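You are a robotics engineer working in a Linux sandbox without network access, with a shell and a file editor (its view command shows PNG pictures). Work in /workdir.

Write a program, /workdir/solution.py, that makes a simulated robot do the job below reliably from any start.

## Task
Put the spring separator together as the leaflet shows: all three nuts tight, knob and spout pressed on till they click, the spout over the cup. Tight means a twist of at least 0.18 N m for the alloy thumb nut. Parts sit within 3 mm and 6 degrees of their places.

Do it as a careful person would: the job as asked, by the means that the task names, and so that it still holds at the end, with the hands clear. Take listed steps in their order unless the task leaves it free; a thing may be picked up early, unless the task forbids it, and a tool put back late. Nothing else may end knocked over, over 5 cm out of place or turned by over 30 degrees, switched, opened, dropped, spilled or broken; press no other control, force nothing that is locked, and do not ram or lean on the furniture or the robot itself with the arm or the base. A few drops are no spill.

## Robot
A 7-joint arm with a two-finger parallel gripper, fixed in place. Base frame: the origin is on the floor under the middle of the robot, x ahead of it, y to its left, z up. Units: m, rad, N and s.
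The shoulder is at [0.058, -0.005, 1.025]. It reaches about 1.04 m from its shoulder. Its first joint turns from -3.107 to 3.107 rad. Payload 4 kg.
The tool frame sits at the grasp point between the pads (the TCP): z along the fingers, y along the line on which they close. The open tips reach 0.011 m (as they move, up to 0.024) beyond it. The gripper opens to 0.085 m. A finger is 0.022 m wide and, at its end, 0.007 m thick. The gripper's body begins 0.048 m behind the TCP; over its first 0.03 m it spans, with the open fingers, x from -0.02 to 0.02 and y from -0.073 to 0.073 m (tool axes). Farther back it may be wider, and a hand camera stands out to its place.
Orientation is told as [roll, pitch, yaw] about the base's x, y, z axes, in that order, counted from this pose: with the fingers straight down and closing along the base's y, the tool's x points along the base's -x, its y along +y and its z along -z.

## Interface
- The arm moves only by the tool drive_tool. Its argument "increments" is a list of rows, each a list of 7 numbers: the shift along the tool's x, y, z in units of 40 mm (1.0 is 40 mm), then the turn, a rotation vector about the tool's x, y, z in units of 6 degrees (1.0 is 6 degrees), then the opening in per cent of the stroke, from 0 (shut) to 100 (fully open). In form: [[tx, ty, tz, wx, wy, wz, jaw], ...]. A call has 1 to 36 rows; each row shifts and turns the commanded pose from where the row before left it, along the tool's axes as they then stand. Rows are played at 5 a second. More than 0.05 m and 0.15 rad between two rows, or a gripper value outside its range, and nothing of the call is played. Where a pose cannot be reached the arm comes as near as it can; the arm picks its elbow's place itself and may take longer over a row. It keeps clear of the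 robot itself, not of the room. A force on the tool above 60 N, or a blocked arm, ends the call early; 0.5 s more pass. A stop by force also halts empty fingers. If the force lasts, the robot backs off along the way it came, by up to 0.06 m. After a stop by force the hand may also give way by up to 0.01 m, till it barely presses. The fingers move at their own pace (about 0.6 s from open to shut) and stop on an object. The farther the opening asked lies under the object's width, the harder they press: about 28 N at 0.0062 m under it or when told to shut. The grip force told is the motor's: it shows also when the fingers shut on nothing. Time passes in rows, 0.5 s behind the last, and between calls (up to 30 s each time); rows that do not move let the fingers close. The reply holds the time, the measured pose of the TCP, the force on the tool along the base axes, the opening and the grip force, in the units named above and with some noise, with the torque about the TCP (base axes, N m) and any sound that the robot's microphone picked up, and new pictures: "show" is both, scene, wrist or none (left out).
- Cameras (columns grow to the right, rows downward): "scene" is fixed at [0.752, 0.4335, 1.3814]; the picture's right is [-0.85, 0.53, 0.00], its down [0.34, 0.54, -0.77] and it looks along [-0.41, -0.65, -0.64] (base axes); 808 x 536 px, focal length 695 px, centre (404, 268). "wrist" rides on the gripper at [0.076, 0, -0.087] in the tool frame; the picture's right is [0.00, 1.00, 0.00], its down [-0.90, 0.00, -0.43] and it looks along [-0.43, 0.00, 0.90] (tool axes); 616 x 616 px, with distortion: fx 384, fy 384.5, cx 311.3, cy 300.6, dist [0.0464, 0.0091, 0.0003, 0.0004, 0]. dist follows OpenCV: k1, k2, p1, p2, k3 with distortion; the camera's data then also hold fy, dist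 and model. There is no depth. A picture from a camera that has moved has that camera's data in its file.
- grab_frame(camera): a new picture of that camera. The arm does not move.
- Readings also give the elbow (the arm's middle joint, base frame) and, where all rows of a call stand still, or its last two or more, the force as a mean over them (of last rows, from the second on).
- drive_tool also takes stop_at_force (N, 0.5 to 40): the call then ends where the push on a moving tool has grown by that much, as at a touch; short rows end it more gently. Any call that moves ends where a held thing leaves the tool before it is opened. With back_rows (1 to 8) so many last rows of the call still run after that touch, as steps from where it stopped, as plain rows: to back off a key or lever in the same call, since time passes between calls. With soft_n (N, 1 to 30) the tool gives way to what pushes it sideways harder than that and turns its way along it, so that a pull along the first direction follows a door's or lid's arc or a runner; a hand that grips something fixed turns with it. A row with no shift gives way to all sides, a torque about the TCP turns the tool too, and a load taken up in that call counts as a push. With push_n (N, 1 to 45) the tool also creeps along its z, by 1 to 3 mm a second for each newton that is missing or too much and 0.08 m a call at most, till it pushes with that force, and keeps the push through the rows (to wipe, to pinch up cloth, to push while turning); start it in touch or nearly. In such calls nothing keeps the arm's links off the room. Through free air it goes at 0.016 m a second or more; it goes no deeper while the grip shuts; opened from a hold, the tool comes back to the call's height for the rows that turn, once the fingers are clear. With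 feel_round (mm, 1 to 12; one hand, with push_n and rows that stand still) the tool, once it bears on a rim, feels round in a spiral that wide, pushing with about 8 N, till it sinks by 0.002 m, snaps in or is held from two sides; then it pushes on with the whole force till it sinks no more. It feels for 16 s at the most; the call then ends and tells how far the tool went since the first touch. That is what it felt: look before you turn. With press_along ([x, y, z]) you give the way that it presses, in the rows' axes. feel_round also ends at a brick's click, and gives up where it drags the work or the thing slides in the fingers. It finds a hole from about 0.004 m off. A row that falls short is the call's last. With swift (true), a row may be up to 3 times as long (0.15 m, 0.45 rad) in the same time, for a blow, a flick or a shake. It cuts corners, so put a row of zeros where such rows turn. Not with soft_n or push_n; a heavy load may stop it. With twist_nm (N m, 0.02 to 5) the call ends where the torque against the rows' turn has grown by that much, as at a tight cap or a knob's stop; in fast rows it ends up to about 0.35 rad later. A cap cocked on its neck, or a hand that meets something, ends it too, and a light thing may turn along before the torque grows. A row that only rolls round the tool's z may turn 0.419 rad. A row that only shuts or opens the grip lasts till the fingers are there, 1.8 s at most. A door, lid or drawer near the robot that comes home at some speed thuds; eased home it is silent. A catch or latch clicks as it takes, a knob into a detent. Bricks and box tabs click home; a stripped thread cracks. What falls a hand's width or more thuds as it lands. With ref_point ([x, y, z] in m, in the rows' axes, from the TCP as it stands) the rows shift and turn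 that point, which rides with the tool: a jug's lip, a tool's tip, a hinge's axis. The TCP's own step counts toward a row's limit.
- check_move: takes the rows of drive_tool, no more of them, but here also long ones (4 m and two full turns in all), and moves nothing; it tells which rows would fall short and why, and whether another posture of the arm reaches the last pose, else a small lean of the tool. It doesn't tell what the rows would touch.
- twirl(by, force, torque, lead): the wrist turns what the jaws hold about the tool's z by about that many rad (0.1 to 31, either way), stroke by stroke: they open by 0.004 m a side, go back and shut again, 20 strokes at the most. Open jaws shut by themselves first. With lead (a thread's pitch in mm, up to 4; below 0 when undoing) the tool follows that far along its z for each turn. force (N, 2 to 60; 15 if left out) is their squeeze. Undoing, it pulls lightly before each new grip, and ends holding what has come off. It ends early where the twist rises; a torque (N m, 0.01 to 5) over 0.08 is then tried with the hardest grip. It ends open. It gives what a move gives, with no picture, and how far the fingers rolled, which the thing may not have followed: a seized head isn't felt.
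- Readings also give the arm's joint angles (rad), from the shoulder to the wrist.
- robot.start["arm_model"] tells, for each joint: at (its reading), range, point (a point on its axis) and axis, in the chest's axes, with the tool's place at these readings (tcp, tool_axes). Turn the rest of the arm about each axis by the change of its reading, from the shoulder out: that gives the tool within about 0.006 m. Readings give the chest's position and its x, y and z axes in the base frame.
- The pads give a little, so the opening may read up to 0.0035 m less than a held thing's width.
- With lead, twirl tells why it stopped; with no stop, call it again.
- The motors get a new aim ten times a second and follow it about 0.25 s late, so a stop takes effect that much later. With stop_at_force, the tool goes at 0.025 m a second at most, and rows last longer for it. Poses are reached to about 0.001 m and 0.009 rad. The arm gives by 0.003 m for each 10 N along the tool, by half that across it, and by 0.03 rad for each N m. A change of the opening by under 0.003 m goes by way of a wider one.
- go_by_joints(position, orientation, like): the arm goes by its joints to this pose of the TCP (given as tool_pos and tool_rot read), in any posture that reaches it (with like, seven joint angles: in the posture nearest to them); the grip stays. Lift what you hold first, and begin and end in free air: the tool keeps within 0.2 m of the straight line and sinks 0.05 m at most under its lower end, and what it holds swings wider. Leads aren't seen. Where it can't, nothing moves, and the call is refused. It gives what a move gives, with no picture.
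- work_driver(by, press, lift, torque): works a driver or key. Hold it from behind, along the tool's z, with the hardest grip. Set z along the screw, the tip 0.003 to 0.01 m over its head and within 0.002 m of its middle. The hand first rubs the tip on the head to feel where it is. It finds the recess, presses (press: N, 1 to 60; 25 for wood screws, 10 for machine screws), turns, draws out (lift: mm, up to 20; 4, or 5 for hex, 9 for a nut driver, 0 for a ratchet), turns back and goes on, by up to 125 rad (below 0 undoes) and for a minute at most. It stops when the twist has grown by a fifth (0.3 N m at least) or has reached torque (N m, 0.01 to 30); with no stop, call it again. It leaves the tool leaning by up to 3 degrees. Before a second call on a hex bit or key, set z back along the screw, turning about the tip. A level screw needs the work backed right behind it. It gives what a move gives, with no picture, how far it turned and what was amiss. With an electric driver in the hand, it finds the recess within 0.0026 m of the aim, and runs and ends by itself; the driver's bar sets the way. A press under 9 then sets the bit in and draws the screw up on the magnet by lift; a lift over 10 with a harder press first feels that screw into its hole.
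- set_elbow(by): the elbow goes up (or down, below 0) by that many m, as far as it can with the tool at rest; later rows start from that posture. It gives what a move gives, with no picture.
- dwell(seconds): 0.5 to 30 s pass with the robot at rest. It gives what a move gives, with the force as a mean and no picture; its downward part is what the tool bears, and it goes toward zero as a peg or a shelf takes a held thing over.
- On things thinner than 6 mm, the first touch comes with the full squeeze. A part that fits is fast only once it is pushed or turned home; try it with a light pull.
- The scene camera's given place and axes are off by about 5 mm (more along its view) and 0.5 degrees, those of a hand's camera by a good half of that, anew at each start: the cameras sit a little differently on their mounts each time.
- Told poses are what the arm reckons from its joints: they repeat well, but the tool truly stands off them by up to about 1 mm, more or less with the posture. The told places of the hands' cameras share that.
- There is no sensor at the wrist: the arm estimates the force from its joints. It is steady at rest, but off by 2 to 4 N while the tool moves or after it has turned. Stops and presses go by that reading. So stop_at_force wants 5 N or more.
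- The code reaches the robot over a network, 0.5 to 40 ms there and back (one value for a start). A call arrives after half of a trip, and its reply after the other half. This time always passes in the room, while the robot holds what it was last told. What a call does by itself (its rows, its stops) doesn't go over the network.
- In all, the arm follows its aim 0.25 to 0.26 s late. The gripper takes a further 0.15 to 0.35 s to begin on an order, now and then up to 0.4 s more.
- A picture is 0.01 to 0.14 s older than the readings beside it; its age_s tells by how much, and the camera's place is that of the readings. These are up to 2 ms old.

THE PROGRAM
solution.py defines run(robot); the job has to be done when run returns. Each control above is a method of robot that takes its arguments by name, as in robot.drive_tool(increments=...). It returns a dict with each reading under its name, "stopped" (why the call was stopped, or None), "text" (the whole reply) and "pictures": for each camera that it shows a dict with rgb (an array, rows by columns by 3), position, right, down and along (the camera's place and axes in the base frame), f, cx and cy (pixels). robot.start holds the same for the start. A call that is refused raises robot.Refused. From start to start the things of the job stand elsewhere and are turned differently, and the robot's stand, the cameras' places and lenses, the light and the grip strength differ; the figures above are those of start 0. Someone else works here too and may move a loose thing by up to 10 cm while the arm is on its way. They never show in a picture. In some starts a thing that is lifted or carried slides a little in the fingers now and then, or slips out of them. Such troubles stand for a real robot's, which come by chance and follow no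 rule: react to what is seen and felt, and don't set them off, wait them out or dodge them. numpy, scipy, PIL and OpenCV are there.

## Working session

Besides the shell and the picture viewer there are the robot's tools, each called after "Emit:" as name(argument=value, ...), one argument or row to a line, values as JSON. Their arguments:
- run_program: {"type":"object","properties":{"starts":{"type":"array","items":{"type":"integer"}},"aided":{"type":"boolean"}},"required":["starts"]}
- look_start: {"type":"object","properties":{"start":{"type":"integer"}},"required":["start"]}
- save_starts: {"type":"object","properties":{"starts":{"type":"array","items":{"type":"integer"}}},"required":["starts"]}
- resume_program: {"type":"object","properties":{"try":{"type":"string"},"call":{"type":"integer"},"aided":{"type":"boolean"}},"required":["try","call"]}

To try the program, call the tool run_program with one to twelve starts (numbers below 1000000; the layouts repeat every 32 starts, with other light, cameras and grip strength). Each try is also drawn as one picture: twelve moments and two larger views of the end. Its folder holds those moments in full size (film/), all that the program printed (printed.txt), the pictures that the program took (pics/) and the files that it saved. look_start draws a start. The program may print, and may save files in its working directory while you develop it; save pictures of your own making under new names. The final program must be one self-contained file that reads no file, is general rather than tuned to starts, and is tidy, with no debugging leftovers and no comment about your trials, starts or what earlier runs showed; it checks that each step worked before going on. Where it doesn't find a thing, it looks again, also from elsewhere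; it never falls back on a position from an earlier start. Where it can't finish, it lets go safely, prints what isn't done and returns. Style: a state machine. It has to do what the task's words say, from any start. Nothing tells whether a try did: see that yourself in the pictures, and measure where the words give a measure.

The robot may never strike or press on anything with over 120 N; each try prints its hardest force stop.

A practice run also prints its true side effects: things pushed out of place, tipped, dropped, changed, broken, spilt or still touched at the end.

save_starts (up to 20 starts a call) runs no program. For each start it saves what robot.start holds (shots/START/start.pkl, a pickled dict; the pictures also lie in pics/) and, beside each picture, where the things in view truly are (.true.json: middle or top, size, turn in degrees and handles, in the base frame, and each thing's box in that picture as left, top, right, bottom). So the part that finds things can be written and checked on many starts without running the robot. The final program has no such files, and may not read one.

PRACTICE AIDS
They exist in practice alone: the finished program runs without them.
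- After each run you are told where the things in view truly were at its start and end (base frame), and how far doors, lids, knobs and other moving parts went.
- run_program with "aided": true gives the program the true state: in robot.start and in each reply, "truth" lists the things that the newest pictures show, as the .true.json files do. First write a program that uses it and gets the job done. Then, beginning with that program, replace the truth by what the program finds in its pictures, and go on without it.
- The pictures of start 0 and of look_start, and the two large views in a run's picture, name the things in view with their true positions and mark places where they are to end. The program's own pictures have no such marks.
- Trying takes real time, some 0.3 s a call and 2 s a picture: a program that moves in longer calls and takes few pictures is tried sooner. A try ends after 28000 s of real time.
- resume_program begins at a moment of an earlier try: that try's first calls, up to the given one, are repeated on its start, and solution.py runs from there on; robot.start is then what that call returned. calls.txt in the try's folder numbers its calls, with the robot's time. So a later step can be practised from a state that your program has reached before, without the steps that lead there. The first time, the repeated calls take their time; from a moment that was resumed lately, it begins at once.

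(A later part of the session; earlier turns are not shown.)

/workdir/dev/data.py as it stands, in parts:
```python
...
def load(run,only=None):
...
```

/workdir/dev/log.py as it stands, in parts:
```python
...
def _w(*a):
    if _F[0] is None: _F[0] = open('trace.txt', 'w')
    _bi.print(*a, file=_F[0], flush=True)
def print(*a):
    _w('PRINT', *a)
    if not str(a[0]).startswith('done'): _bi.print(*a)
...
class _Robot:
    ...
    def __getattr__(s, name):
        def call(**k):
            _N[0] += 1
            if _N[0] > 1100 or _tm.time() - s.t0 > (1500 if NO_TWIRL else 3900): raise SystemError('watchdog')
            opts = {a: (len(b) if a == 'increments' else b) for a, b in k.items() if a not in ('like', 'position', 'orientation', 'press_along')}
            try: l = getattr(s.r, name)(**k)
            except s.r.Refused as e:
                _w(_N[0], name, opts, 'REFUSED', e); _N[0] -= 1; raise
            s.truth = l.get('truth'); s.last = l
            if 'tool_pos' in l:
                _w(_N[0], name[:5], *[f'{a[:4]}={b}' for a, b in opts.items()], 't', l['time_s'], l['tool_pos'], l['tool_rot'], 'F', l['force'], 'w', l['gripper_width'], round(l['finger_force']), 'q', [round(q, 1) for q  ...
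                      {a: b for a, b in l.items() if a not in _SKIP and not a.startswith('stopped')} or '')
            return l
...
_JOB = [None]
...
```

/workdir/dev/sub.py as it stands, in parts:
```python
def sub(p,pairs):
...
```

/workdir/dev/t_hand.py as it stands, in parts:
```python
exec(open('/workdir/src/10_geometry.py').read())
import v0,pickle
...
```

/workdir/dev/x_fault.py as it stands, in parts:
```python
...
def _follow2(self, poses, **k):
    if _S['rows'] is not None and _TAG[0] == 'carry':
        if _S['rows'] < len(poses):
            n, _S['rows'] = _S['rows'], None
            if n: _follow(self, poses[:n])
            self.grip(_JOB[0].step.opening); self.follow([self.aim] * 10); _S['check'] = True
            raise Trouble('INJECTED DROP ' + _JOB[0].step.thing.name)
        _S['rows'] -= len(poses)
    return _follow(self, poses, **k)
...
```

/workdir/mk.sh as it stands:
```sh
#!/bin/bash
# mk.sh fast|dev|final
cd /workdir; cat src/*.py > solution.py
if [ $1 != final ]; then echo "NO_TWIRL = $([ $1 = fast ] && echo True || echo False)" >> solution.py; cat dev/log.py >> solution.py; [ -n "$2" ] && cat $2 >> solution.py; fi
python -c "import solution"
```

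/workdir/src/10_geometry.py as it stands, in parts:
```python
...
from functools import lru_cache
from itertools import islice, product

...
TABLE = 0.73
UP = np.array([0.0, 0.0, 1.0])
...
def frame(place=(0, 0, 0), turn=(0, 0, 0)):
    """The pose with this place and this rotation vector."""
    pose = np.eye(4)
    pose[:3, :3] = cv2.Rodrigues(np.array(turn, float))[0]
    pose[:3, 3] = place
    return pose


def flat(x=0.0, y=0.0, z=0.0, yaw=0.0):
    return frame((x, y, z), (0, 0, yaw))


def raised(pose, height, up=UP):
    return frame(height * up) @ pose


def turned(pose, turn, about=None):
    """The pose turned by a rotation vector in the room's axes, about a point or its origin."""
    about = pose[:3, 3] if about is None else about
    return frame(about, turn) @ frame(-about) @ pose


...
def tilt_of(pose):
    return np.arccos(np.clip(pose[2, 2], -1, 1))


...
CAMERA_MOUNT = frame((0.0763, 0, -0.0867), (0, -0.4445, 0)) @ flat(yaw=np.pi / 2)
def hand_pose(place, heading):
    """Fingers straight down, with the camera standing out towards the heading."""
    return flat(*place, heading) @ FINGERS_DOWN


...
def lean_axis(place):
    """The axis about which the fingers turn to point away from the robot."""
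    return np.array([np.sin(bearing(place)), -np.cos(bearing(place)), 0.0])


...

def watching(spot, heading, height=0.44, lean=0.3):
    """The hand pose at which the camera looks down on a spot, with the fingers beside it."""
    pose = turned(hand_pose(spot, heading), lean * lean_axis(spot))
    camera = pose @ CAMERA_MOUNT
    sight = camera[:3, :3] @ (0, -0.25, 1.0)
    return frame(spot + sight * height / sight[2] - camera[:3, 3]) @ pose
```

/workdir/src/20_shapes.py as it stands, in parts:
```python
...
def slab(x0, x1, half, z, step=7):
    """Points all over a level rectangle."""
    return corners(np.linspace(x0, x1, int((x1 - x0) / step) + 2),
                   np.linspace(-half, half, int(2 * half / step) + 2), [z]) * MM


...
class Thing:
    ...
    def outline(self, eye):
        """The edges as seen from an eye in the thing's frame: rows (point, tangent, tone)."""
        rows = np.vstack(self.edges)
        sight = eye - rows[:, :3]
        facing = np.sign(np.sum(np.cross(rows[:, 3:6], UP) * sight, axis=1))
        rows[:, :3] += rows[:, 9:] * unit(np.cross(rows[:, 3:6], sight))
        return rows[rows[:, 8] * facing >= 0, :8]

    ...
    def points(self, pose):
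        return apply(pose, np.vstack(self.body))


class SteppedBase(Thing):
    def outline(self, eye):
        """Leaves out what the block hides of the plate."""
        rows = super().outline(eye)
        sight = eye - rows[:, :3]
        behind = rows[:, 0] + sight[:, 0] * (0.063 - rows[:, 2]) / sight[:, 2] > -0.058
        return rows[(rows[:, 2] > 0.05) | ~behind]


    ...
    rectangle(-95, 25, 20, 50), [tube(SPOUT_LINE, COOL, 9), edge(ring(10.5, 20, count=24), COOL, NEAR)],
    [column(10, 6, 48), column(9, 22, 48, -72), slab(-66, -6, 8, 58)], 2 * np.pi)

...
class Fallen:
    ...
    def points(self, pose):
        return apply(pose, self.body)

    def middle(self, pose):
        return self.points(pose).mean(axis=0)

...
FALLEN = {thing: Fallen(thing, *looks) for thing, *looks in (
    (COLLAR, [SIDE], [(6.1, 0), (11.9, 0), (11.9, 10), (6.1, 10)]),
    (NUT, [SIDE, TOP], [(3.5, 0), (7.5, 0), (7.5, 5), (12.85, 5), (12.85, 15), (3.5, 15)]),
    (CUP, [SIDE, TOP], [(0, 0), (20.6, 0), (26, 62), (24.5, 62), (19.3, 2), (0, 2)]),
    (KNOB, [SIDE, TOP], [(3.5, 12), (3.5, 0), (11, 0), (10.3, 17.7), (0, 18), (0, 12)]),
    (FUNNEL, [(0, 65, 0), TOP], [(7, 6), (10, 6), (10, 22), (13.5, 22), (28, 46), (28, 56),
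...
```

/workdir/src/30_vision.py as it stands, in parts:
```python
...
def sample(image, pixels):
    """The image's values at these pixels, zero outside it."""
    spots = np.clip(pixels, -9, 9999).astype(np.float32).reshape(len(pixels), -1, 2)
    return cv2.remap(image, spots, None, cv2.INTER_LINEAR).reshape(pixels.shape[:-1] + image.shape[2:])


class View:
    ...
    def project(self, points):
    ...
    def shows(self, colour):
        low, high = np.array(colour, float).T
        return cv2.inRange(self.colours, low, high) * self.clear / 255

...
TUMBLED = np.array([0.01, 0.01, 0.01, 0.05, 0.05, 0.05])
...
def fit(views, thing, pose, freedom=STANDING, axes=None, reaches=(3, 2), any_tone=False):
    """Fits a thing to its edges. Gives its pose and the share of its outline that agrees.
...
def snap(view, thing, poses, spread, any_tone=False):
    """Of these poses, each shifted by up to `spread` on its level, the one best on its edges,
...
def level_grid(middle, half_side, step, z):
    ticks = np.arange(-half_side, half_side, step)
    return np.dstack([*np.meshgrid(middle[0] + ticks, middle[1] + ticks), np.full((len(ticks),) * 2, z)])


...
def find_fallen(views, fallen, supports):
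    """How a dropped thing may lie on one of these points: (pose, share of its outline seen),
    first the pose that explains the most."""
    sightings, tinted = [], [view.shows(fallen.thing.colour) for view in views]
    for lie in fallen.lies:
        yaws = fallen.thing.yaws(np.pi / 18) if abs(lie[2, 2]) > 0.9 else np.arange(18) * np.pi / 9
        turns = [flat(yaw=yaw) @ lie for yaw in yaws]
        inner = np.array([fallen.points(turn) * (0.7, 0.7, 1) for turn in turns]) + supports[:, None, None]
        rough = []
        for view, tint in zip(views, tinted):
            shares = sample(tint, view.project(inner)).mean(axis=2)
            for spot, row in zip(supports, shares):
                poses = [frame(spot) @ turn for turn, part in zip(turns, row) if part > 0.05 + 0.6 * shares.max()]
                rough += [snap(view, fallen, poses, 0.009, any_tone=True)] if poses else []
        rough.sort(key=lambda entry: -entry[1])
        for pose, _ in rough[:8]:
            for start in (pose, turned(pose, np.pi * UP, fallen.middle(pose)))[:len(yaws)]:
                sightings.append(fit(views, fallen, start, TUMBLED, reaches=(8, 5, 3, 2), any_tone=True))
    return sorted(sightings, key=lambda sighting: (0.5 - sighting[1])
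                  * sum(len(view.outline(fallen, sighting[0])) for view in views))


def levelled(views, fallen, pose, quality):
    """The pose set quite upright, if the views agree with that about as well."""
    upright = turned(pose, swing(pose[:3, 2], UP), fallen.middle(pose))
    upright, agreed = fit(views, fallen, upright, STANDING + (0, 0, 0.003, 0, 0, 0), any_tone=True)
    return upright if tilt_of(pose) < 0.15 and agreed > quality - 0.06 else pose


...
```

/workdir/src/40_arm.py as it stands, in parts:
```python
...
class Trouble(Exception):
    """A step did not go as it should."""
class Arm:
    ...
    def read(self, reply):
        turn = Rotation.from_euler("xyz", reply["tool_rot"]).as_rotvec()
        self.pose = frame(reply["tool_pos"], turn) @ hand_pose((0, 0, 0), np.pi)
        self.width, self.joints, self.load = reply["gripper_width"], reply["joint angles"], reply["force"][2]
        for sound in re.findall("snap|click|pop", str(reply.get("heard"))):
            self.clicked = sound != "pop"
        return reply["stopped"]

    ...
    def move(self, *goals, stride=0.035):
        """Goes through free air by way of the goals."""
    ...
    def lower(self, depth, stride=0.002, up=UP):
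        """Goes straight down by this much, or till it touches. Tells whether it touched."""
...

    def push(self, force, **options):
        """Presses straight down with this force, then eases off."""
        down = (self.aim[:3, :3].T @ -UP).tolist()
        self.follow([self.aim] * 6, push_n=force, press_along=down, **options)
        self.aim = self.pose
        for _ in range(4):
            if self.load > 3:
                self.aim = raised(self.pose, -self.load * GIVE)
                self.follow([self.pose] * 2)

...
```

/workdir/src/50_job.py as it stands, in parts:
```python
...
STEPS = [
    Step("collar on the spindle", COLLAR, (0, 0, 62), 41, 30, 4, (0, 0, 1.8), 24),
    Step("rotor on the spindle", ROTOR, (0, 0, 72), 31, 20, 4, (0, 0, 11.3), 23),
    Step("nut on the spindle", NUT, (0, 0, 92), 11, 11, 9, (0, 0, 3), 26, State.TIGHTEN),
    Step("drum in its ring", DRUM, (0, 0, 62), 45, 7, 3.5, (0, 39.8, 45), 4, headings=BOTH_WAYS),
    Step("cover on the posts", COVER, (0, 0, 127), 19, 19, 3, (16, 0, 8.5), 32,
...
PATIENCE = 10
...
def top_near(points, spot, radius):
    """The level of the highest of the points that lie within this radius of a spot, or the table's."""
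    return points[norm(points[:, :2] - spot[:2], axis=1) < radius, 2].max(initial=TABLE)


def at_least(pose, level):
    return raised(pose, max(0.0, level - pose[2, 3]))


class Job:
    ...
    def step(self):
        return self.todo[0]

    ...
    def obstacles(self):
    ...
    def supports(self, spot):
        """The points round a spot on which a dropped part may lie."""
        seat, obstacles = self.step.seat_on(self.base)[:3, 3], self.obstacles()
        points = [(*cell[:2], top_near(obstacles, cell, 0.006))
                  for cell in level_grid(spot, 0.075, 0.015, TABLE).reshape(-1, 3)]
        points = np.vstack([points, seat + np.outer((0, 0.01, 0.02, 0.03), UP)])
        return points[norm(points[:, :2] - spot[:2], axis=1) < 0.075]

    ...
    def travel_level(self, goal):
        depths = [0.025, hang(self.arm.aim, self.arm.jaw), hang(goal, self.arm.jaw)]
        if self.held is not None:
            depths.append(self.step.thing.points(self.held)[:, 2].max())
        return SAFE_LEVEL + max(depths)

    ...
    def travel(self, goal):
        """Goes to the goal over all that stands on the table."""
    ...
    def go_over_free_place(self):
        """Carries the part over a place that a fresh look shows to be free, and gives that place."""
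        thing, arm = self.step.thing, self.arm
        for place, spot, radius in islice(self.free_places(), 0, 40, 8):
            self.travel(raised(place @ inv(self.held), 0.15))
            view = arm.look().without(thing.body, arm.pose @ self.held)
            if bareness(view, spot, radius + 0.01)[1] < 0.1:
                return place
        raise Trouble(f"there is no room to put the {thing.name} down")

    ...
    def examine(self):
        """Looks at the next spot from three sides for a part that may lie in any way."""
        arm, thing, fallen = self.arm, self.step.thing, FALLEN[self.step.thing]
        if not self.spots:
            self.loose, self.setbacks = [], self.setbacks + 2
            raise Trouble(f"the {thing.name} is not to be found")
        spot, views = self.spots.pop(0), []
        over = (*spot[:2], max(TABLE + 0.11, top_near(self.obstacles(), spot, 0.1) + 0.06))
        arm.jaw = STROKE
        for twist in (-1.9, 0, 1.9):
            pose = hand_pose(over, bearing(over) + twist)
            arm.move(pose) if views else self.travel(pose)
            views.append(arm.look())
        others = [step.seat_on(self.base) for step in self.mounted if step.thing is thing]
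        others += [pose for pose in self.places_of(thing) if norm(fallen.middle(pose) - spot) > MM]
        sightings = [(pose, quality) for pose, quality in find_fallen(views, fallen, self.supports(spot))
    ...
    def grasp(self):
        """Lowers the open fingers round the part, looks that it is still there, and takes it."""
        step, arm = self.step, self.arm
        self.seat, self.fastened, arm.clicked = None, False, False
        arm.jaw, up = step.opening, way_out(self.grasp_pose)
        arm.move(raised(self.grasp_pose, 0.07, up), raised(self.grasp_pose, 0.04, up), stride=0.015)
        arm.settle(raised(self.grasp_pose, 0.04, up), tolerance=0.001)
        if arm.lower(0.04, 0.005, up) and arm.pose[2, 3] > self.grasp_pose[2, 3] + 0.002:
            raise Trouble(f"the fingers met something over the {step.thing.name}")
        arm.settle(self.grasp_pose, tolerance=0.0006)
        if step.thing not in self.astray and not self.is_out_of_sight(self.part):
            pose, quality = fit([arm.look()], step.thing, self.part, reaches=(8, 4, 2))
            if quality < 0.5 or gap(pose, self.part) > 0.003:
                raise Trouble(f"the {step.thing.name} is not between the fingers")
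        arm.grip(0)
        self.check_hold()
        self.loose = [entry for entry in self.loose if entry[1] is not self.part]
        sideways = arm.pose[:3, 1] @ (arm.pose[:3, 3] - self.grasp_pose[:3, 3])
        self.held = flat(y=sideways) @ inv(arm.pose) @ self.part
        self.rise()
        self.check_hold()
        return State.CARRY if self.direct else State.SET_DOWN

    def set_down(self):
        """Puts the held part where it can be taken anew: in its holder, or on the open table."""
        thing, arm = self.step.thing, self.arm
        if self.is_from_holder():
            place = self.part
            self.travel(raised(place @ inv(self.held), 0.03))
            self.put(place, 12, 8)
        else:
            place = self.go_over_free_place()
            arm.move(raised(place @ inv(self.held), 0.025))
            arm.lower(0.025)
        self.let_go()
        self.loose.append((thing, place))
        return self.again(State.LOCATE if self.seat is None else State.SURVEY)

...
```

```bash
cd /workdir && cat dev/t17.py; cat > /tmp/e.py <<'E'
exec(open('dev/sub.py').read())
sub('src/10_geometry.py',[(('def watching(','    camera = pose @ CAMERA_MOUNT'),'''def aimed_at(pose, spot, height):
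    """The hand pose, shifted so that the camera looks down on a spot with the fingers beside it."""
'''),
('''    return frame(spot + sight * height / sight[2] - camera[:3, 3]) @ pose
''','''    return frame(spot + sight * height / min(sight[2], -0.6) - camera[:3, 3]) @ pose


def watching(spot, heading, lean=0.3):
    return aimed_at(turned(hand_pose(spot, heading), lean * lean_axis(spot)), spot, 0.44)
''')])
sub('src/20_shapes.py',[('slab(-66, -6, 8, 58)], 2 * np.pi)','np.vstack([slab(-66, -6, 8, z) for z in (43, 58)])],\n    2 * np.pi)')])
sub('src/30_vision.py',[(('    sightings, tinted = [], [view.shows(fallen','def levelled'),'''    def both_ways(pose):
        starts = pose, turned(pose, np.pi * UP, fallen.middle(pose))
        return [fit(views, fallen, start, TUMBLED, reaches=(8, 5, 3, 2), any_tone=True)
                for start in starts[:2 if fallen.period or abs(pose[2, 2]) < 0.9 else 1]]

    def unexplained(sighting):
        return (0.5 - sighting[1]) * sum(len(view.outline(fallen, sighting[0])) for view in views)

    sightings, tinted = [], [view.shows(fallen.thing.colour) for view in views]
    for lie in fallen.lies:
        yaws = fallen.thing.yaws(np.pi / 18) if abs(lie[2, 2]) > 0.9 else np.arange(18) * np.pi / 9
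        turns = [flat(yaw=yaw) @ lie for yaw in yaws]
        inner = np.array([fallen.points(turn) * (0.7, 0.7, 1) for turn in turns]) + supports[:, None, None]
        rough = []
        for view, tint in zip(views, tinted):
            shares = sample(tint, view.project(inner)).mean(axis=2)
            for spot, likely in zip(supports, shares > 0.05 + 0.6 * shares.max()):
                poses = [frame(spot) @ turn for turn in compress(turns, likely)]
                rough += [snap(view, fallen, poses, 0.009, any_tone=True)] if poses else []
        for pose, _ in sorted(rough, key=lambda entry: -entry[1])[:8]:
            sightings += both_ways(pose)
    for pose, _ in sorted(sightings, key=unexplained)[:1]:
        for shift in (-0.008, -0.004, 0.004, 0.008):
            sightings += both_ways(pose @ flat(z=shift))
    return sorted(sightings, key=unexplained)


''')])
sub('src/10_geometry.py',[('from itertools import islice','from itertools import compress, islice')])
sub('src/40_arm.py',[('    def push(self, force','''    def descend(self, goal, stride, up=UP):
        """Goes down to a goal, and once more after a touch on the way. Tells whether it is there."""
        for _ in range(2):
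            touched = self.lower((self.aim - goal)[:3, 3] @ up, stride, up)
            if not touched or self.pose[2, 3] < goal[2, 3] + 0.002:
                return True
        return False

    def push(self, force''')])
sub('src/50_job.py',[('''        if arm.lower(0.04, 0.005, up) and arm.pose[2, 3] > self.grasp_pose[2, 3] + 0.002:''','''        if not arm.descend(self.grasp_pose, 0.005, up):'''),
('''            arm.move(raised(place @ inv(self.held), 0.025))
            arm.lower(0.025)''','''            self.travel(raised(place @ inv(self.held), 0.025))
            arm.descend(place @ inv(self.held), 0.002)'''),
('''            self.travel(raised(place @ inv(self.held), 0.15))
''','''            lookout = aimed_at(place @ inv(self.held), spot, 0.3)
            self.travel(at_least(lookout, self.travel_level(lookout)))
'''),
('''max(TABLE + 0.11, top_near(self.obstacles(), spot, 0.1) + 0.06))''','''max(TABLE + 0.1 + 0.8 * thing.radius, top_near(self.obstacles(), spot, 0.1) + 0.06))''')])
sub('dev/x_fault.py',[("""            raise Trouble('INJECTED DROP '""","""            ts = [t for t in self.robot.truth or [] if t['name'].split()[-1] == _JOB[0].step.thing.name]
            _w('   LANDED', [(t['centre'], t['tilt']) for t in ts])
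            if any(t['centre'][2] < 0.7 for t in ts): print('OFF TABLE'); _JOB[0].held = None; _JOB[0].setbacks = PATIENCE
            raise Trouble('INJECTED DROP '""")])
E
python /tmp/e.py; ./mk.sh fast dev/x_fault.py; cd dev; cat > t19.py <<'E'
exec(open('data.py').read())
def test(run,first,spot):
    vs=load('/workdir/runs/'+run,lambda i,l: first<=i<first+3)
    th=[s.thing for s in STEPS if s.thing.name==spot[0]][0]
    sup=level_grid(spot[1:],0.075,0.015,TABLE).reshape(-1,3); t=time.time()
    r=find_fallen(vs,FALLEN[th],sup); print(round(time.time()-t),[((FALLEN[th].middle(p)*1000).round(),round(np.degrees(tilt_of(p))),round(q,2)) for p,q in r[:2]])
test('018_start6',62,('nut',.684,-.259))
E
python t19.py
```

```text
__name__='x'; exec(open('/workdir/dev/t15.py').read())
TH={t.name:t for t in FALLEN}; ims=[]
for r,n,vs in D:
    if n not in sys.argv[1:]: continue
    t=vs[0].log['odd']; c=np.array(t['centre']); F=FALLEN[TH[n]]; t0=time.time()
    g=corners(np.arange(-4,5)*0.015+0.004,np.arange(-4,5)*0.015+0.007,[0])+(c[0],c[1],0.742 if t['foot_top_z'][0]>0.74 else TABLE)
    res=find_fallen(vs,F,g)
    def mid(p): P=F.body; return apply(p,(P.min(0)+P.max(0))/2)
    out=[];seen=[]
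    for p,q in res:
        if any(norm(mid(p)-mid(o))<0.005 and p[:3,2]@o[:3,2]>0.8 for o in seen): continue
        seen.append(p); out.append(f"d{((mid(p)-c)*1000).round().astype(int)} t{np.degrees(np.arccos(p[2,2])):.0f} q{q:.2f} w{(q-0.5)*sum(len(v.outline(F,p)) for v in vs):.0f}")
    print(r,n,t['tilt'],'%.0fs'%(time.time()-t0),' | '.join(out[:3]))
    for v in vs:
        ims.append(crop(v,c,max(t['size'])*0.8,200,[(v.project(apply(res[0][0],v.outline(F,res[0][0])[:,:3])),(0,255,0))] if res else []))
sheet(ims,9)
3 [(array([ 682., -259.,  743.]), 89, np.float64(0.74)), (array([ 682., -259.,  743.]), 89, np.float64(0.73))]
```

```bash
cd /workdir && sed -i 's/(1500 if NO_TWIRL else 3900)/(2400 if NO_TWIRL else 4500)/' dev/log.py && ./mk.sh fast dev/x_fault.py
```

```text
(no output)
```

Emit:
run_program(
  starts=[1,4,8,9,11,14,17,19,21,24],
  aided=true,
)

```text
start 1: the program ran to its end; ended at 1266 s after 799 calls; force stops 0; side effects: none; picture: runs/019_start1/film.png
truly, at the start (base frame, m): brass collar middle [0.411, 0.381, 0.735], turned -31.0 degrees; orange rotor middle [0.37, 0.197, 0.74], turned 43.0 degrees; clear drum middle [0.445, 0.468, 0.762], turned 177.0 degrees; white drum cover middle [0.498, -0.066, 0.742], turned -97.0 degrees; yellow inlet funnel middle [0.685, 0.11, 0.761], turned 90.0 degrees; red catch cup middle [0.659, 0.422, 0.761], turned 132.0 degrees; alloy thumb nut middle [0.535, 0.392, 0.737], turned 6.0 degrees; alloy thumb nut middle [0.695, 0.211, 0.737], turned -55.0 degrees; alloy thumb nut middle [0.758, -0.043, 0.737], turned -79.0 degrees; grey outlet spout middle [0.685, -0.001, 0.765], turned 0.0 degrees; black speed knob middle [0.378, 0.09, 0.739], turned 109.0 degrees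; blue separator base middle [0.547, 0.24, 0.803], turned -90.0 degrees
truly, at the end (base frame, m): brass collar middle [0.411, 0.381, 0.735], turned -31.0 degrees; orange rotor middle [0.37, 0.197, 0.74], turned 43.0 degrees; clear drum middle [0.584, 0.24, 0.824], turned 161.0 degrees; white drum cover middle [0.585, 0.239, 0.869], turned -90.0 degrees; yellow inlet funnel middle [0.68, 0.178, 0.749], turned 1.0 degrees; red catch cup middle [0.49, 0.24, 0.773], turned 133.0 degrees; alloy thumb nut middle [0.585, 0.18, 0.876], turned -26.0 degrees; alloy thumb nut middle [0.585, 0.3, 0.876], turned 14.0 degrees; alloy thumb nut middle [0.758, -0.043, 0.737], turned -79.0 degrees; grey outlet spout middle [0.526, 0.24, 0.88], turned -90.0 degrees; black speed knob middle [0.485, 0.187, 0.752], turned 155.0 degrees; blue separator base middle [0.547, 0.24, 0.803], turned -90.0 degrees; spring separator leaflet middle [0.836, 0.276, 0.863], turned -92.0 degrees; funnel and spout holder middle [0.685, 0.04, 0.739], turned -90.0 degrees
carry: INJECTED DROP cup
carry: INJECTED DROP spout
inspect: the arm did not reach its goal
recover: the arm did not reach its goal
recover: the arm did not reach its goal
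recover: the arm did not reach its goal
recover: the arm did not reach its goal
recover: the arm did not reach its goal
SKIP spout in the cover
recover: the arm did not reach its goal
SKIP spout in the cover
recover: the arm did not reach its goal
SKIP spout in the cover
recover: the arm did not reach its goal
SKIP spout in the cover
recover: the arm did not reach its goal
SKIP spout in the cover
recover: the arm did not reach its goal
SKIP spout in the cover
recover: the arm did not reach its goal
SKIP spout in the cover
recover: the arm did not reach its goal
SKIP spout in the cover
recover: the arm did not reach its goal
SKIP spout in the cover
recover: the arm did not reach its goal
SKIP spout in the cover
recover: the arm did not reach its goal
SKIP spout in the cover
recover: the arm did not reach its goal
SKIP spout in the cover
recover: the arm did not reach its goal
SKIP spout in the cover
recover: the arm did not reach its goal
SKIP spout in the cover
recover: the arm did not reach its goal
SKIP spout in the cover
recover: the arm did not reach its goal
SKIP spout in the cover
recover: the arm did not reach its goal
SKIP spout in the cover
recover: the arm did not reach its goal
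SKIP spout in the cover
recover: the arm did not reach its goal
SKIP spout in the cover
recover: the arm did not reach its goal
SKIP spout in the cover
recover: the arm did not reach its goal
SKIP spout in the cover
recover: the arm did not reach its goal
SKIP spout in the cover
recover: the arm did not reach its goal
SKIP spout in the cover
recover: the arm did not reach its goal
SKIP spout in the cover
recover: the arm did not reach its goal
SKIP spout in the cover
recover: the arm did not reach its goal
SKIP spout in the cover
recover: the arm did not reach its goal
SKIP spout in the cover
carry: INJECTED DROP funnel
grasp: the funnel is not in the fingers
examine: the funnel is not to be found
examine: the hand cannot get at the funnel
SKIP funnel in the cover
Not done: collar on the spindle, rotor on the spindle, nut on the spindle

start 4: the program ran to its end; ended at 1662 s after 675 calls; force stops 0; side effects: none; picture: runs/019_start4/film.png
truly, at the start (base frame, m): brass collar middle [0.617, 0.353, 0.735], turned 147.0 degrees; orange rotor middle [0.396, 0.431, 0.74], turned 159.0 degrees; clear drum middle [0.728, 0.476, 0.762], turned -164.0 degrees; white drum cover middle [0.542, -0.149, 0.742], turned 169.0 degrees; yellow inlet funnel middle [0.646, 0.094, 0.761], turned 98.0 degrees; red catch cup middle [0.539, 0.379, 0.761], turned -75.0 degrees; alloy thumb nut middle [0.48, 0.021, 0.737], turned -28.0 degrees; alloy thumb nut middle [0.768, 0.278, 0.737], turned 77.0 degrees; alloy thumb nut middle [0.459, 0.205, 0.737], turned -47.0 degrees; grey outlet spout middle [0.662, -0.016, 0.765], turned 8.0 degrees; black speed knob middle [0.774, 0.027, 0.739], turned -15.0 degrees; funnel and spout holder middle [0.656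, 0.024, 0.739], turned -82.0 degrees; blue separator base middle [0.598, 0.24, 0.803], turned -90.0 degrees
truly, at the end (base frame, m): brass collar middle [0.617, 0.353, 0.735], turned 147.0 degrees; orange rotor middle [0.396, 0.431, 0.74], turned 159.0 degrees; clear drum middle [0.634, 0.241, 0.824], turned 179.0 degrees; white drum cover middle [0.636, 0.24, 0.869], turned -90.0 degrees; yellow inlet funnel middle [0.708, 0.151, 0.749], turned -87.0 degrees; red catch cup middle [0.541, 0.24, 0.773], turned -90.0 degrees; alloy thumb nut middle [0.478, 0.021, 0.737], turned -30.0 degrees; alloy thumb nut middle [0.635, 0.18, 0.876], turned 30.0 degrees; alloy thumb nut middle [0.635, 0.3, 0.876], turned -24.0 degrees; grey outlet spout middle [0.538, -0.014, 0.74], turned -117.0 degrees; black speed knob middle [0.535, 0.187, 0.752], turned 45.0 degrees; blue separator base middle [0.598, 0.24, 0.803], turned -90.0 degrees; funnel and spout holder middle [0.636, 0.025, 0.739], turned -84.0 degrees; spring separator leaflet middle [0.936, 0.249, 0.863], turned -88.0 degrees
carry: INJECTED DROP spout
examine: the spout is not to be found
examine: the spout is not to be found
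SKIP spout in the cover
carry: INJECTED DROP funnel
grasp: the funnel is not in the fingers
examine: the funnel is not to be found
examine: the hand cannot get at the funnel
examine: the hand cannot get at the funnel
examine: the hand cannot get at the funnel
SKIP funnel in the cover
carry: INJECTED DROP nut
Not done: collar on the spindle, rotor on the spindle, nut on the spindle

start 8: the program ran to its end; ended at 1406 s after 612 calls; force stops 0; side effects: none; picture: runs/019_start8/film.png
truly, at the start (base frame, m): brass collar middle [0.415, 0.195, 0.735], turned -162.0 degrees; orange rotor middle [0.414, 0.274, 0.74], turned -15.0 degrees; clear drum middle [0.624, 0.356, 0.762], turned -75.0 degrees; white drum cover middle [0.569, -0.052, 0.742], turned -68.0 degrees; yellow inlet funnel middle [0.746, 0.039, 0.761], turned 102.0 degrees; red catch cup middle [0.77, 0.127, 0.761], turned 18.0 degrees; alloy thumb nut middle [0.646, 0.269, 0.737], turned 118.0 degrees; alloy thumb nut middle [0.435, 0.107, 0.737], turned -138.0 degrees; alloy thumb nut middle [0.441, -0.115, 0.737], turned -66.0 degrees; grey outlet spout middle [0.769, -0.069, 0.765], turned 12.0 degrees; black speed knob middle [0.435, 0.006, 0.739], turned -5.0 degrees; blue separator base middle [0.597, 0.14, 0.803], turned -90.0 degrees; funnel and spout holder middle [0.76, -0.029, 0.739], turned -78.0 degrees
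truly, at the end (base frame, m): brass collar middle [0.415, 0.195, 0.735], turned -162.0 degrees; orange rotor middle [0.414, 0.274, 0.74], turned -15.0 degrees; clear drum middle [0.636, 0.141, 0.824], turned -64.0 degrees; white drum cover middle [0.635, 0.14, 0.869], turned -90.0 degrees; yellow inlet funnel middle [0.745, 0.042, 0.762], turned 99.0 degrees; red catch cup middle [0.541, 0.14, 0.773], turned 18.0 degrees; alloy thumb nut middle [0.646, 0.269, 0.737], turned 118.0 degrees; alloy thumb nut middle [0.635, 0.2, 0.876], turned -149.0 degrees; alloy thumb nut middle [0.635, 0.08, 0.876], turned -32.0 degrees; grey outlet spout middle [0.825, -0.021, 0.748], turned -168.0 degrees; black speed knob middle [0.535, 0.087, 0.752], turned 34.0 degrees; blue separator base middle [0.597, 0.14, 0.803], turned -90.0 degrees; funnel and spout holder middle [0.76, -0.029, 0.739], turned -78.0 degrees; spring separator leaflet middle [0.939, 0.163, 0.863], turned -95.0 degrees
grasp: the knob is not between the fingers
carry: INJECTED DROP knob
carry: INJECTED DROP spout
examine: the spout is not to be found
examine: the hand cannot get at the spout
examine: the hand cannot get at the spout
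SKIP spout in the cover
locate: the funnel is not where it was
locate: the funnel is not where it was
locate: the funnel is not where it was
locate: the funnel is not where it was
locate: the funnel is not where it was
locate: the funnel is not where it was
locate: the funnel is not where it was
locate: the funnel is not where it was
SKIP funnel in the cover
Not done: collar on the spindle, rotor on the spindle, nut on the spindle

start 9: the program ran to its end; ended at 508 s after 138 calls; force stops 0; side effects: none; picture: runs/019_start9/film.png
truly, at the start (base frame, m): brass collar middle [0.517, 0.429, 0.735], turned -30.0 degrees; orange rotor middle [0.423, 0.486, 0.74], turned -137.0 degrees; clear drum middle [0.635, 0.482, 0.762], turned -8.0 degrees; white drum cover middle [0.561, 0.089, 0.742], turned -100.0 degrees; yellow inlet funnel middle [0.721, 0.162, 0.761], turned 99.0 degrees; red catch cup middle [0.535, 0.522, 0.761], turned -138.0 degrees; alloy thumb nut middle [0.4, 0.115, 0.737], turned -88.0 degrees; alloy thumb nut middle [0.652, -0.073, 0.737], turned 118.0 degrees; alloy thumb nut middle [0.437, 0.194, 0.737], turned 160.0 degrees; grey outlet spout middle [0.738, 0.052, 0.765], turned 9.0 degrees; black speed knob middle [0.46, 0.264, 0.739], turned 16.0 degrees
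truly, at the end (base frame, m): brass collar middle [0.517, 0.429, 0.735], turned -30.0 degrees; orange rotor middle [0.423, 0.486, 0.74], turned -137.0 degrees; clear drum middle [0.635, 0.482, 0.762], turned -8.0 degrees; white drum cover middle [0.561, 0.089, 0.742], turned -100.0 degrees; yellow inlet funnel middle [0.721, 0.162, 0.761], turned 99.0 degrees; red catch cup middle [0.034, 1.328, 0.023], turned 39.0 degrees; alloy thumb nut middle [0.4, 0.115, 0.737], turned -88.0 degrees; alloy thumb nut middle [0.652, -0.073, 0.737], turned 118.0 degrees; alloy thumb nut middle [0.437, 0.194, 0.737], turned 160.0 degrees; grey outlet spout middle [0.738, 0.052, 0.765], turned 9.0 degrees; black speed knob middle [0.46, 0.264, 0.739], turned 16.0 degrees
carry: INJECTED DROP cup
set_down: row 30 steps farther than a row can; nothing moved
recover: row 26 steps farther than a row can; nothing moved
recover: row 24 steps farther than a row can; nothing moved
recover: row 21 steps farther than a row can; nothing moved
recover: row 17 steps farther than a row can; nothing moved
recover: row 14 steps farther than a row can; nothing moved
recover: row 12 steps farther than a row can; nothing moved
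recover: row 9 steps farther than a row can; nothing moved
recover: row 6 steps farther than a row can; nothing moved
recover: row 3 steps farther than a row can; nothing moved
recover: row 1 steps farther than a row can; nothing moved
withdraw: row 1 steps farther than a row can; nothing moved
Not done: cup in its ring, knob on its peg, drum in its ring, cover on the posts, spout in the cover, funnel in the cover, nut on the left post, nut on the right post, collar on the spindle, rotor on the spindle, nut on the spindle

start 11: the program ran to its end; ended at 1256 s after 658 calls; force stops 0; side effects: none; picture: runs/019_start11/film.png
truly, at the start (base frame, m): brass collar middle [0.384, 0.157, 0.735], turned -96.0 degrees; orange rotor middle [0.364, 0.502, 0.74], turned -61.0 degrees; clear drum middle [0.564, 0.513, 0.762], turned 27.0 degrees; white drum cover middle [0.514, 0.107, 0.742], turned -168.0 degrees; yellow inlet funnel middle [0.679, 0.157, 0.761], turned 81.0 degrees; red catch cup middle [0.675, 0.476, 0.761], turned 103.0 degrees; alloy thumb nut middle [0.463, 0.543, 0.737], turned 117.0 degrees; alloy thumb nut middle [0.653, 0.411, 0.737], turned 174.0 degrees; alloy thumb nut middle [0.458, -0.03, 0.737], turned 160.0 degrees; grey outlet spout middle [0.661, 0.047, 0.765], turned -9.0 degrees; black speed knob middle [0.405, -0.019, 0.739], turned -138.0 degrees; blue separator base middle [0.547, 0.29, 0.803], turned -90.0 degrees
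truly, at the end (base frame, m): brass collar middle [0.585, 0.29, 0.797], turned -67.0 degrees; orange rotor middle [0.482, 0.423, 0.74], turned -27.0 degrees; clear drum middle [0.586, 0.291, 0.824], turned 12.0 degrees; white drum cover middle [0.585, 0.29, 0.869], turned -90.0 degrees; yellow inlet funnel middle [0.601, 0.29, 0.89], turned -99.0 degrees; red catch cup middle [0.49, 0.29, 0.773], turned 88.0 degrees; alloy thumb nut middle [0.585, 0.35, 0.876], turned 87.0 degrees; alloy thumb nut middle [0.585, 0.23, 0.876], turned -169.0 degrees; grey outlet spout middle [0.526, 0.29, 0.88], turned -90.0 degrees; black speed knob middle [0.485, 0.237, 0.752], turned -96.0 degrees; blue separator base middle [0.547, 0.29, 0.803], turned -90.0 degrees; spring separator leaflet middle [0.868, 0.195, 0.863], turned -86.0 degrees; funnel and spout holder middle [0.668, 0.088, 0.739], turned -99.0 degrees
carry: INJECTED DROP collar
carry: INJECTED DROP rotor
examine: the rotor is not to be found
examine: the rotor is not to be found
examine: the rotor is not to be found
SKIP rotor on the spindle
carry: INJECTED DROP cover
carry: INJECTED DROP knob
set_down: the part slipped out of the fingers
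carry: INJECTED DROP funnel
The separator is put together.

start 14: the program ran to its end; ended at 742 s after 412 calls; force stops 0; side effects: none; picture: runs/019_start14/film.png
truly, at the start (base frame, m): brass collar middle [0.433, 0.156, 0.735], turned 140.0 degrees; orange rotor middle [0.523, 0.307, 0.74], turned 167.0 degrees; clear drum middle [0.717, 0.354, 0.762], turned 62.0 degrees; white drum cover middle [0.621, -0.092, 0.742], turned -93.0 degrees; yellow inlet funnel middle [0.762, 0.015, 0.761], turned 93.0 degrees; red catch cup middle [0.753, 0.189, 0.761], turned -156.0 degrees; alloy thumb nut middle [0.459, -0.091, 0.737], turned 143.0 degrees; alloy thumb nut middle [0.494, -0.223, 0.737], turned 97.0 degrees; alloy thumb nut middle [0.511, -0.005, 0.737], turned -157.0 degrees; grey outlet spout middle [0.768, -0.095, 0.765], turned 3.0 degrees; black speed knob middle [0.467, 0.098, 0.739], turned 4.0 degrees; blue separator base middle [0.597, 0.14, 0.803], turned -90.0 degrees
truly, at the end (base frame, m): brass collar middle [0.433, 0.156, 0.735], turned 140.0 degrees; orange rotor middle [0.523, 0.307, 0.74], turned 167.0 degrees; clear drum middle [0.635, 0.14, 0.824], turned 51.0 degrees; white drum cover middle [0.635, 0.14, 0.869], turned -90.0 degrees; yellow inlet funnel middle [0.651, 0.14, 0.89], turned -161.0 degrees; red catch cup middle [0.54, 0.141, 0.773], turned -158.0 degrees; alloy thumb nut middle [0.635, 0.08, 0.876], turned -141.0 degrees; alloy thumb nut middle [0.494, -0.223, 0.737], turned 97.0 degrees; alloy thumb nut middle [0.635, 0.2, 0.876], turned -68.0 degrees; grey outlet spout middle [0.576, 0.14, 0.88], turned -89.0 degrees; black speed knob middle [0.535, 0.087, 0.752], turned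 49.0 degrees; blue separator base middle [0.597, 0.14, 0.803], turned -90.0 degrees; funnel and spout holder middle [0.766, -0.054, 0.739], turned -87.0 degrees; spring separator leaflet middle [0.939, 0.127, 0.863], turned -96.0 degrees
carry: INJECTED DROP cup
carry: INJECTED DROP drum
carry: INJECTED DROP cover
carry: INJECTED DROP funnel
Not done: collar on the spindle, rotor on the spindle, nut on the spindle

start 17: the program crashed; ended at 2127 s after 862 calls; force stops 0; side effects: none; picture: runs/019_start17/film.png
truly, at the start (base frame, m): brass collar middle [0.575, 0.218, 0.735], turned -137.0 degrees; orange rotor middle [0.334, 0.266, 0.74], turned -114.0 degrees; clear drum middle [0.539, 0.315, 0.762], turned -171.0 degrees; white drum cover middle [0.444, -0.253, 0.742], turned -178.0 degrees; yellow inlet funnel middle [0.621, -0.09, 0.761], turned 90.0 degrees; red catch cup middle [0.455, -0.056, 0.761], turned 103.0 degrees; alloy thumb nut middle [0.306, -0.109, 0.737], turned -120.0 degrees; alloy thumb nut middle [0.293, 0.046, 0.737], turned -39.0 degrees; alloy thumb nut middle [0.35, 0.096, 0.737], turned -78.0 degrees; grey outlet spout middle [0.622, -0.201, 0.765], turned 0.0 degrees; black speed knob middle [0.326, -0.056, 0.739], turned 115.0 degrees; blue separator base middle [0.497, 0.09, 0.803], turned -90.0 degrees
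truly, at the end (base frame, m): orange rotor middle [0.334, 0.266, 0.74], turned -114.0 degrees; clear drum middle [0.535, 0.091, 0.824], turned -156.0 degrees; white drum cover middle [0.535, 0.09, 0.869], turned -90.0 degrees; yellow inlet funnel middle [0.626, -0.072, 0.766], turned 105.0 degrees; red catch cup middle [0.525, -0.107, 0.753], turned -30.0 degrees; alloy thumb nut middle [0.306, -0.109, 0.737], turned -120.0 degrees; alloy thumb nut middle [0.293, 0.046, 0.737], turned -39.0 degrees; alloy thumb nut middle [0.35, 0.096, 0.737], turned -78.0 degrees; grey outlet spout middle [0.615, -0.058, 0.74], turned -77.0 degrees; black speed knob middle [0.435, 0.037, 0.752], turned 178.0 degrees; blue separator base middle [0.497, 0.09, 0.803], turned -90.0 degrees; funnel and spout holder middle [0.621, -0.16, 0.739], turned -90.0 degrees; spring separator leaflet middle [0.81, -0.011, 0.863], turned -82.0 degrees
carry: INJECTED DROP cup
examine: the cup is not to be found
examine: the cup is not to be found
SKIP cup in its ring
carry: INJECTED DROP knob
carry: INJECTED DROP spout
examine: the spout is not to be found
examine: the hand cannot get at the spout
examine: the hand cannot get at the spout
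SKIP spout in the cover
carry: INJECTED DROP funnel
examine: the funnel is not to be found
Traceback (most recent call last):
  File "solution.py", line 1747, in run
    job.run()
    ~~~~~~~^^
  File "solution.py", line 1071, in run
    state = getattr(self, state.name.lower())()
  File "solution.py", line 1699, in g
    held = self.held; _TAG[0] = name; _w('==', name, self.todo[0].label if self.todo else '', 'call', _N[0]); r = f(self)
                                                                                                                  ~^^^^^^
  File "solution.py", line 1473, in examine
    arm.move(pose) if views else self.travel(pose)
    ~~~~~~~~^^^^^^
  File "solution.py", line 824, in move
    stop = self.follow(poses + poses[-1:])
  File "solution.py", line 1731, in _follow2
    return _follow(self, poses, **k)
  File "solution.py", line 793, in follow
    stop = self.read(self.robot.drive_tool(increments=rows, **options))
                     ~~~~~~~~~~~~~~~~~~~~~^^^^^^^^^^^^^^^^^^^^^^^^^^^^
  File "solution.py", line 1660, in call
    if _N[0] > 1100 or _tm.time() - s.t0 > (2400 if NO_TWIRL else 4500): raise SystemError('watchdog')
                                                                         ^^^^^^^^^^^^^^^^^^^^^^^^^^^^^
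SystemError: watchdog

start 19: the program crashed; ended at 2011 s after 781 calls; force stops 0; side effects: none; picture: runs/019_start19/film.png
truly, at the start (base frame, m): brass collar middle [0.36, 0.069, 0.735], turned -70.0 degrees; orange rotor middle [0.406, 0.383, 0.74], turned -116.0 degrees; clear drum middle [0.535, 0.334, 0.762], turned -164.0 degrees; white drum cover middle [0.559, -0.109, 0.742], turned 111.0 degrees; yellow inlet funnel middle [0.711, 0.011, 0.761], turned 82.0 degrees; red catch cup middle [0.663, 0.277, 0.761], turned 81.0 degrees; alloy thumb nut middle [0.54, -0.237, 0.737], turned 48.0 degrees; alloy thumb nut middle [0.457, -0.132, 0.737], turned -3.0 degrees; alloy thumb nut middle [0.376, 0.202, 0.737], turned -60.0 degrees; grey outlet spout middle [0.696, -0.099, 0.765], turned -8.0 degrees; black speed knob middle [0.409, -0.111, 0.739], turned 104.0 degrees; funnel and spout holder middle [0.702, -0.059, 0.739], turned -98.0 degrees; blue separator base middle [0.547, 0.14, 0.803], turned -90.0 degrees
truly, at the end (base frame, m): brass collar middle [0.36, 0.069, 0.735], turned -70.0 degrees; orange rotor middle [0.406, 0.383, 0.74], turned -116.0 degrees; clear drum middle [0.586, 0.14, 0.824], turned -162.0 degrees; white drum cover middle [0.584, 0.14, 0.869], turned -90.0 degrees; yellow inlet funnel middle [0.711, 0.011, 0.761], turned 81.0 degrees; red catch cup middle [0.704, 0.294, 0.753], turned 32.0 degrees; alloy thumb nut middle [0.54, -0.237, 0.737], turned 48.0 degrees; alloy thumb nut middle [0.457, -0.132, 0.737], turned -3.0 degrees; alloy thumb nut middle [0.376, 0.202, 0.737], turned -60.0 degrees; grey outlet spout middle [0.775, -0.054, 0.751], turned -178.0 degrees; black speed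 knob middle [0.485, 0.087, 0.752], turned 167.0 degrees; blue separator base middle [0.547, 0.14, 0.803], turned -90.0 degrees; funnel and spout holder middle [0.702, -0.059, 0.739], turned -98.0 degrees
grasp: the cup is not between the fingers
carry: INJECTED DROP cup
examine: the cup is not to be found
examine: the cup is not to be found
SKIP cup in its ring
carry: INJECTED DROP knob
carry: INJECTED DROP spout
examine: the spout is not to be found
examine: the spout is not to be found
Traceback (most recent call last):
  File "solution.py", line 1747, in run
    job.run()
    ~~~~~~~^^
  File "solution.py", line 1071, in run
    state = getattr(self, state.name.lower())()
  File "solution.py", line 1699, in g
    held = self.held; _TAG[0] = name; _w('==', name, self.todo[0].label if self.todo else '', 'call', _N[0]); r = f(self)
                                                                                                                  ~^^^^^^
  File "solution.py", line 1473, in examine
    arm.move(pose) if views else self.travel(pose)
                                 ~~~~~~~~~~~^^^^^^
  File "solution.py", line 1275, in travel
    arm.move(at_least(arm.aim, level))
    ~~~~~~~~^^^^^^^^^^^^^^^^^^^^^^^^^^
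  File "solution.py", line 824, in move
    stop = self.follow(poses + poses[-1:])
  File "solution.py", line 1731, in _follow2
    return _follow(self, poses, **k)
  File "solution.py", line 793, in follow
    stop = self.read(self.robot.drive_tool(increments=rows, **options))
                     ~~~~~~~~~~~~~~~~~~~~~^^^^^^^^^^^^^^^^^^^^^^^^^^^^
  File "solution.py", line 1660, in call
    if _N[0] > 1100 or _tm.time() - s.t0 > (2400 if NO_TWIRL else 4500): raise SystemError('watchdog')
                                                                         ^^^^^^^^^^^^^^^^^^^^^^^^^^^^^
SystemError: watchdog

start 21: the program ran to its end; ended at 691 s after 402 calls; force stops 0; side effects: sep knob on the floor; picture: runs/019_start21/film.png
truly, at the start (base frame, m): brass collar middle [0.625, 0.408, 0.735], turned 83.0 degrees; orange rotor middle [0.442, 0.408, 0.74], turned 174.0 degrees; clear drum middle [0.435, 0.147, 0.762], turned 9.0 degrees; white drum cover middle [0.508, -0.117, 0.742], turned -22.0 degrees; yellow inlet funnel middle [0.731, 0.098, 0.761], turned 91.0 degrees; red catch cup middle [0.738, 0.21, 0.761], turned 163.0 degrees; alloy thumb nut middle [0.642, -0.097, 0.737], turned 33.0 degrees; alloy thumb nut middle [0.416, 0.236, 0.737], turned -16.0 degrees; alloy thumb nut middle [0.501, -0.005, 0.737], turned -162.0 degrees; grey outlet spout middle [0.732, -0.013, 0.765], turned 1.0 degrees; black speed knob middle [0.586, 0.039, 0.739], turned -69.0 degrees
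truly, at the end (base frame, m): orange rotor middle [0.635, 0.24, 0.812], turned -180.0 degrees; clear drum middle [0.635, 0.24, 0.824], turned 23.0 degrees; white drum cover middle [0.636, 0.241, 0.869], turned -90.0 degrees; yellow inlet funnel middle [0.731, 0.098, 0.761], turned 91.0 degrees; alloy thumb nut middle [0.635, 0.18, 0.876], turned 60.0 degrees; alloy thumb nut middle [0.635, 0.3, 0.876], turned -134.0 degrees; grey outlet spout middle [0.732, -0.013, 0.765], turned 1.0 degrees; blue separator base middle [0.597, 0.24, 0.803], turned -90.0 degrees; funnel and spout holder middle [0.732, 0.028, 0.739], turned -89.0 degrees
grasp: the part slipped out of the fingers
carry: INJECTED DROP collar
OFF TABLE
carry: INJECTED DROP cup
SKIP cup in its ring
carry: INJECTED DROP knob
set_down: it found no way there; nothing moved
recover: it found no way there; nothing moved
recover: it found no way there; nothing moved
recover: it found no way there; nothing moved
recover: it found no way there; nothing moved
recover: it found no way there; nothing moved
recover: it found no way there; nothing moved
recover: it found no way there; nothing moved
recover: it found no way there; nothing moved
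recover: it found no way there; nothing moved
withdraw: row 1 steps farther than a row can; nothing moved
Not done: knob on its peg, spout in the cover, funnel in the cover

start 24: the program ran to its end; ended at 959 s after 524 calls; force stops 0; side effects: none; picture: runs/019_start24/film.png
truly, at the start (base frame, m): brass collar middle [0.499, -0.015, 0.735], turned -123.0 degrees; orange rotor middle [0.608, 0.38, 0.74], turned 98.0 degrees; clear drum middle [0.361, 0.257, 0.762], turned 59.0 degrees; white drum cover middle [0.421, -0.203, 0.742], turned 120.0 degrees; yellow inlet funnel middle [0.591, -0.019, 0.761], turned 123.0 degrees; red catch cup middle [0.702, 0.333, 0.761], turned -48.0 degrees; alloy thumb nut middle [0.381, 0.068, 0.737], turned 179.0 degrees; alloy thumb nut middle [0.572, 0.297, 0.737], turned 147.0 degrees; alloy thumb nut middle [0.359, -0.007, 0.737], turned 66.0 degrees; grey outlet spout middle [0.652, -0.112, 0.765], turned 33.0 degrees; black speed knob middle [0.582, -0.217, 0.739], turned -166.0 degrees; blue separator base middle [0.547, 0.14, 0.803], turned -90.0 degrees; funnel and spout holder middle [0.63, -0.078, 0.739], turned -57.0 degrees
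truly, at the end (base frame, m): orange rotor middle [0.585, 0.14, 0.812], turned -179.0 degrees; clear drum middle [0.585, 0.141, 0.824], turned 60.0 degrees; white drum cover middle [0.585, 0.141, 0.869], turned -90.0 degrees; yellow inlet funnel middle [0.601, 0.141, 0.89], turned 136.0 degrees; red catch cup middle [0.491, 0.14, 0.773], turned -62.0 degrees; alloy thumb nut middle [0.585, 0.2, 0.876], turned 180.0 degrees; alloy thumb nut middle [0.585, 0.14, 0.836], turned 148.0 degrees; alloy thumb nut middle [0.585, 0.08, 0.876], turned 81.0 degrees; grey outlet spout middle [0.594, -0.105, 0.749], turned -154.0 degrees; black speed knob middle [0.485, 0.087, 0.752], turned -142.0 degrees; blue separator base middle [0.548, 0.14, 0.803], turned -90.0 degrees; spring separator leaflet middle [0.901, 0.101, 0.863], turned -100.0 degrees; funnel and spout holder middle [0.63, -0.078, 0.739], turned -57.0 degrees
grasp: the nut is not between the fingers
locate: the nut is not where it was
carry: INJECTED DROP cup
carry: INJECTED DROP knob
locate: the spout is not to be seen
carry: INJECTED DROP spout
examine: the hand cannot get at the spout
examine: the hand cannot get at the spout
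examine: the hand cannot get at the spout
examine: the spout is not to be found
SKIP spout in the cover
The separator is put together.
```

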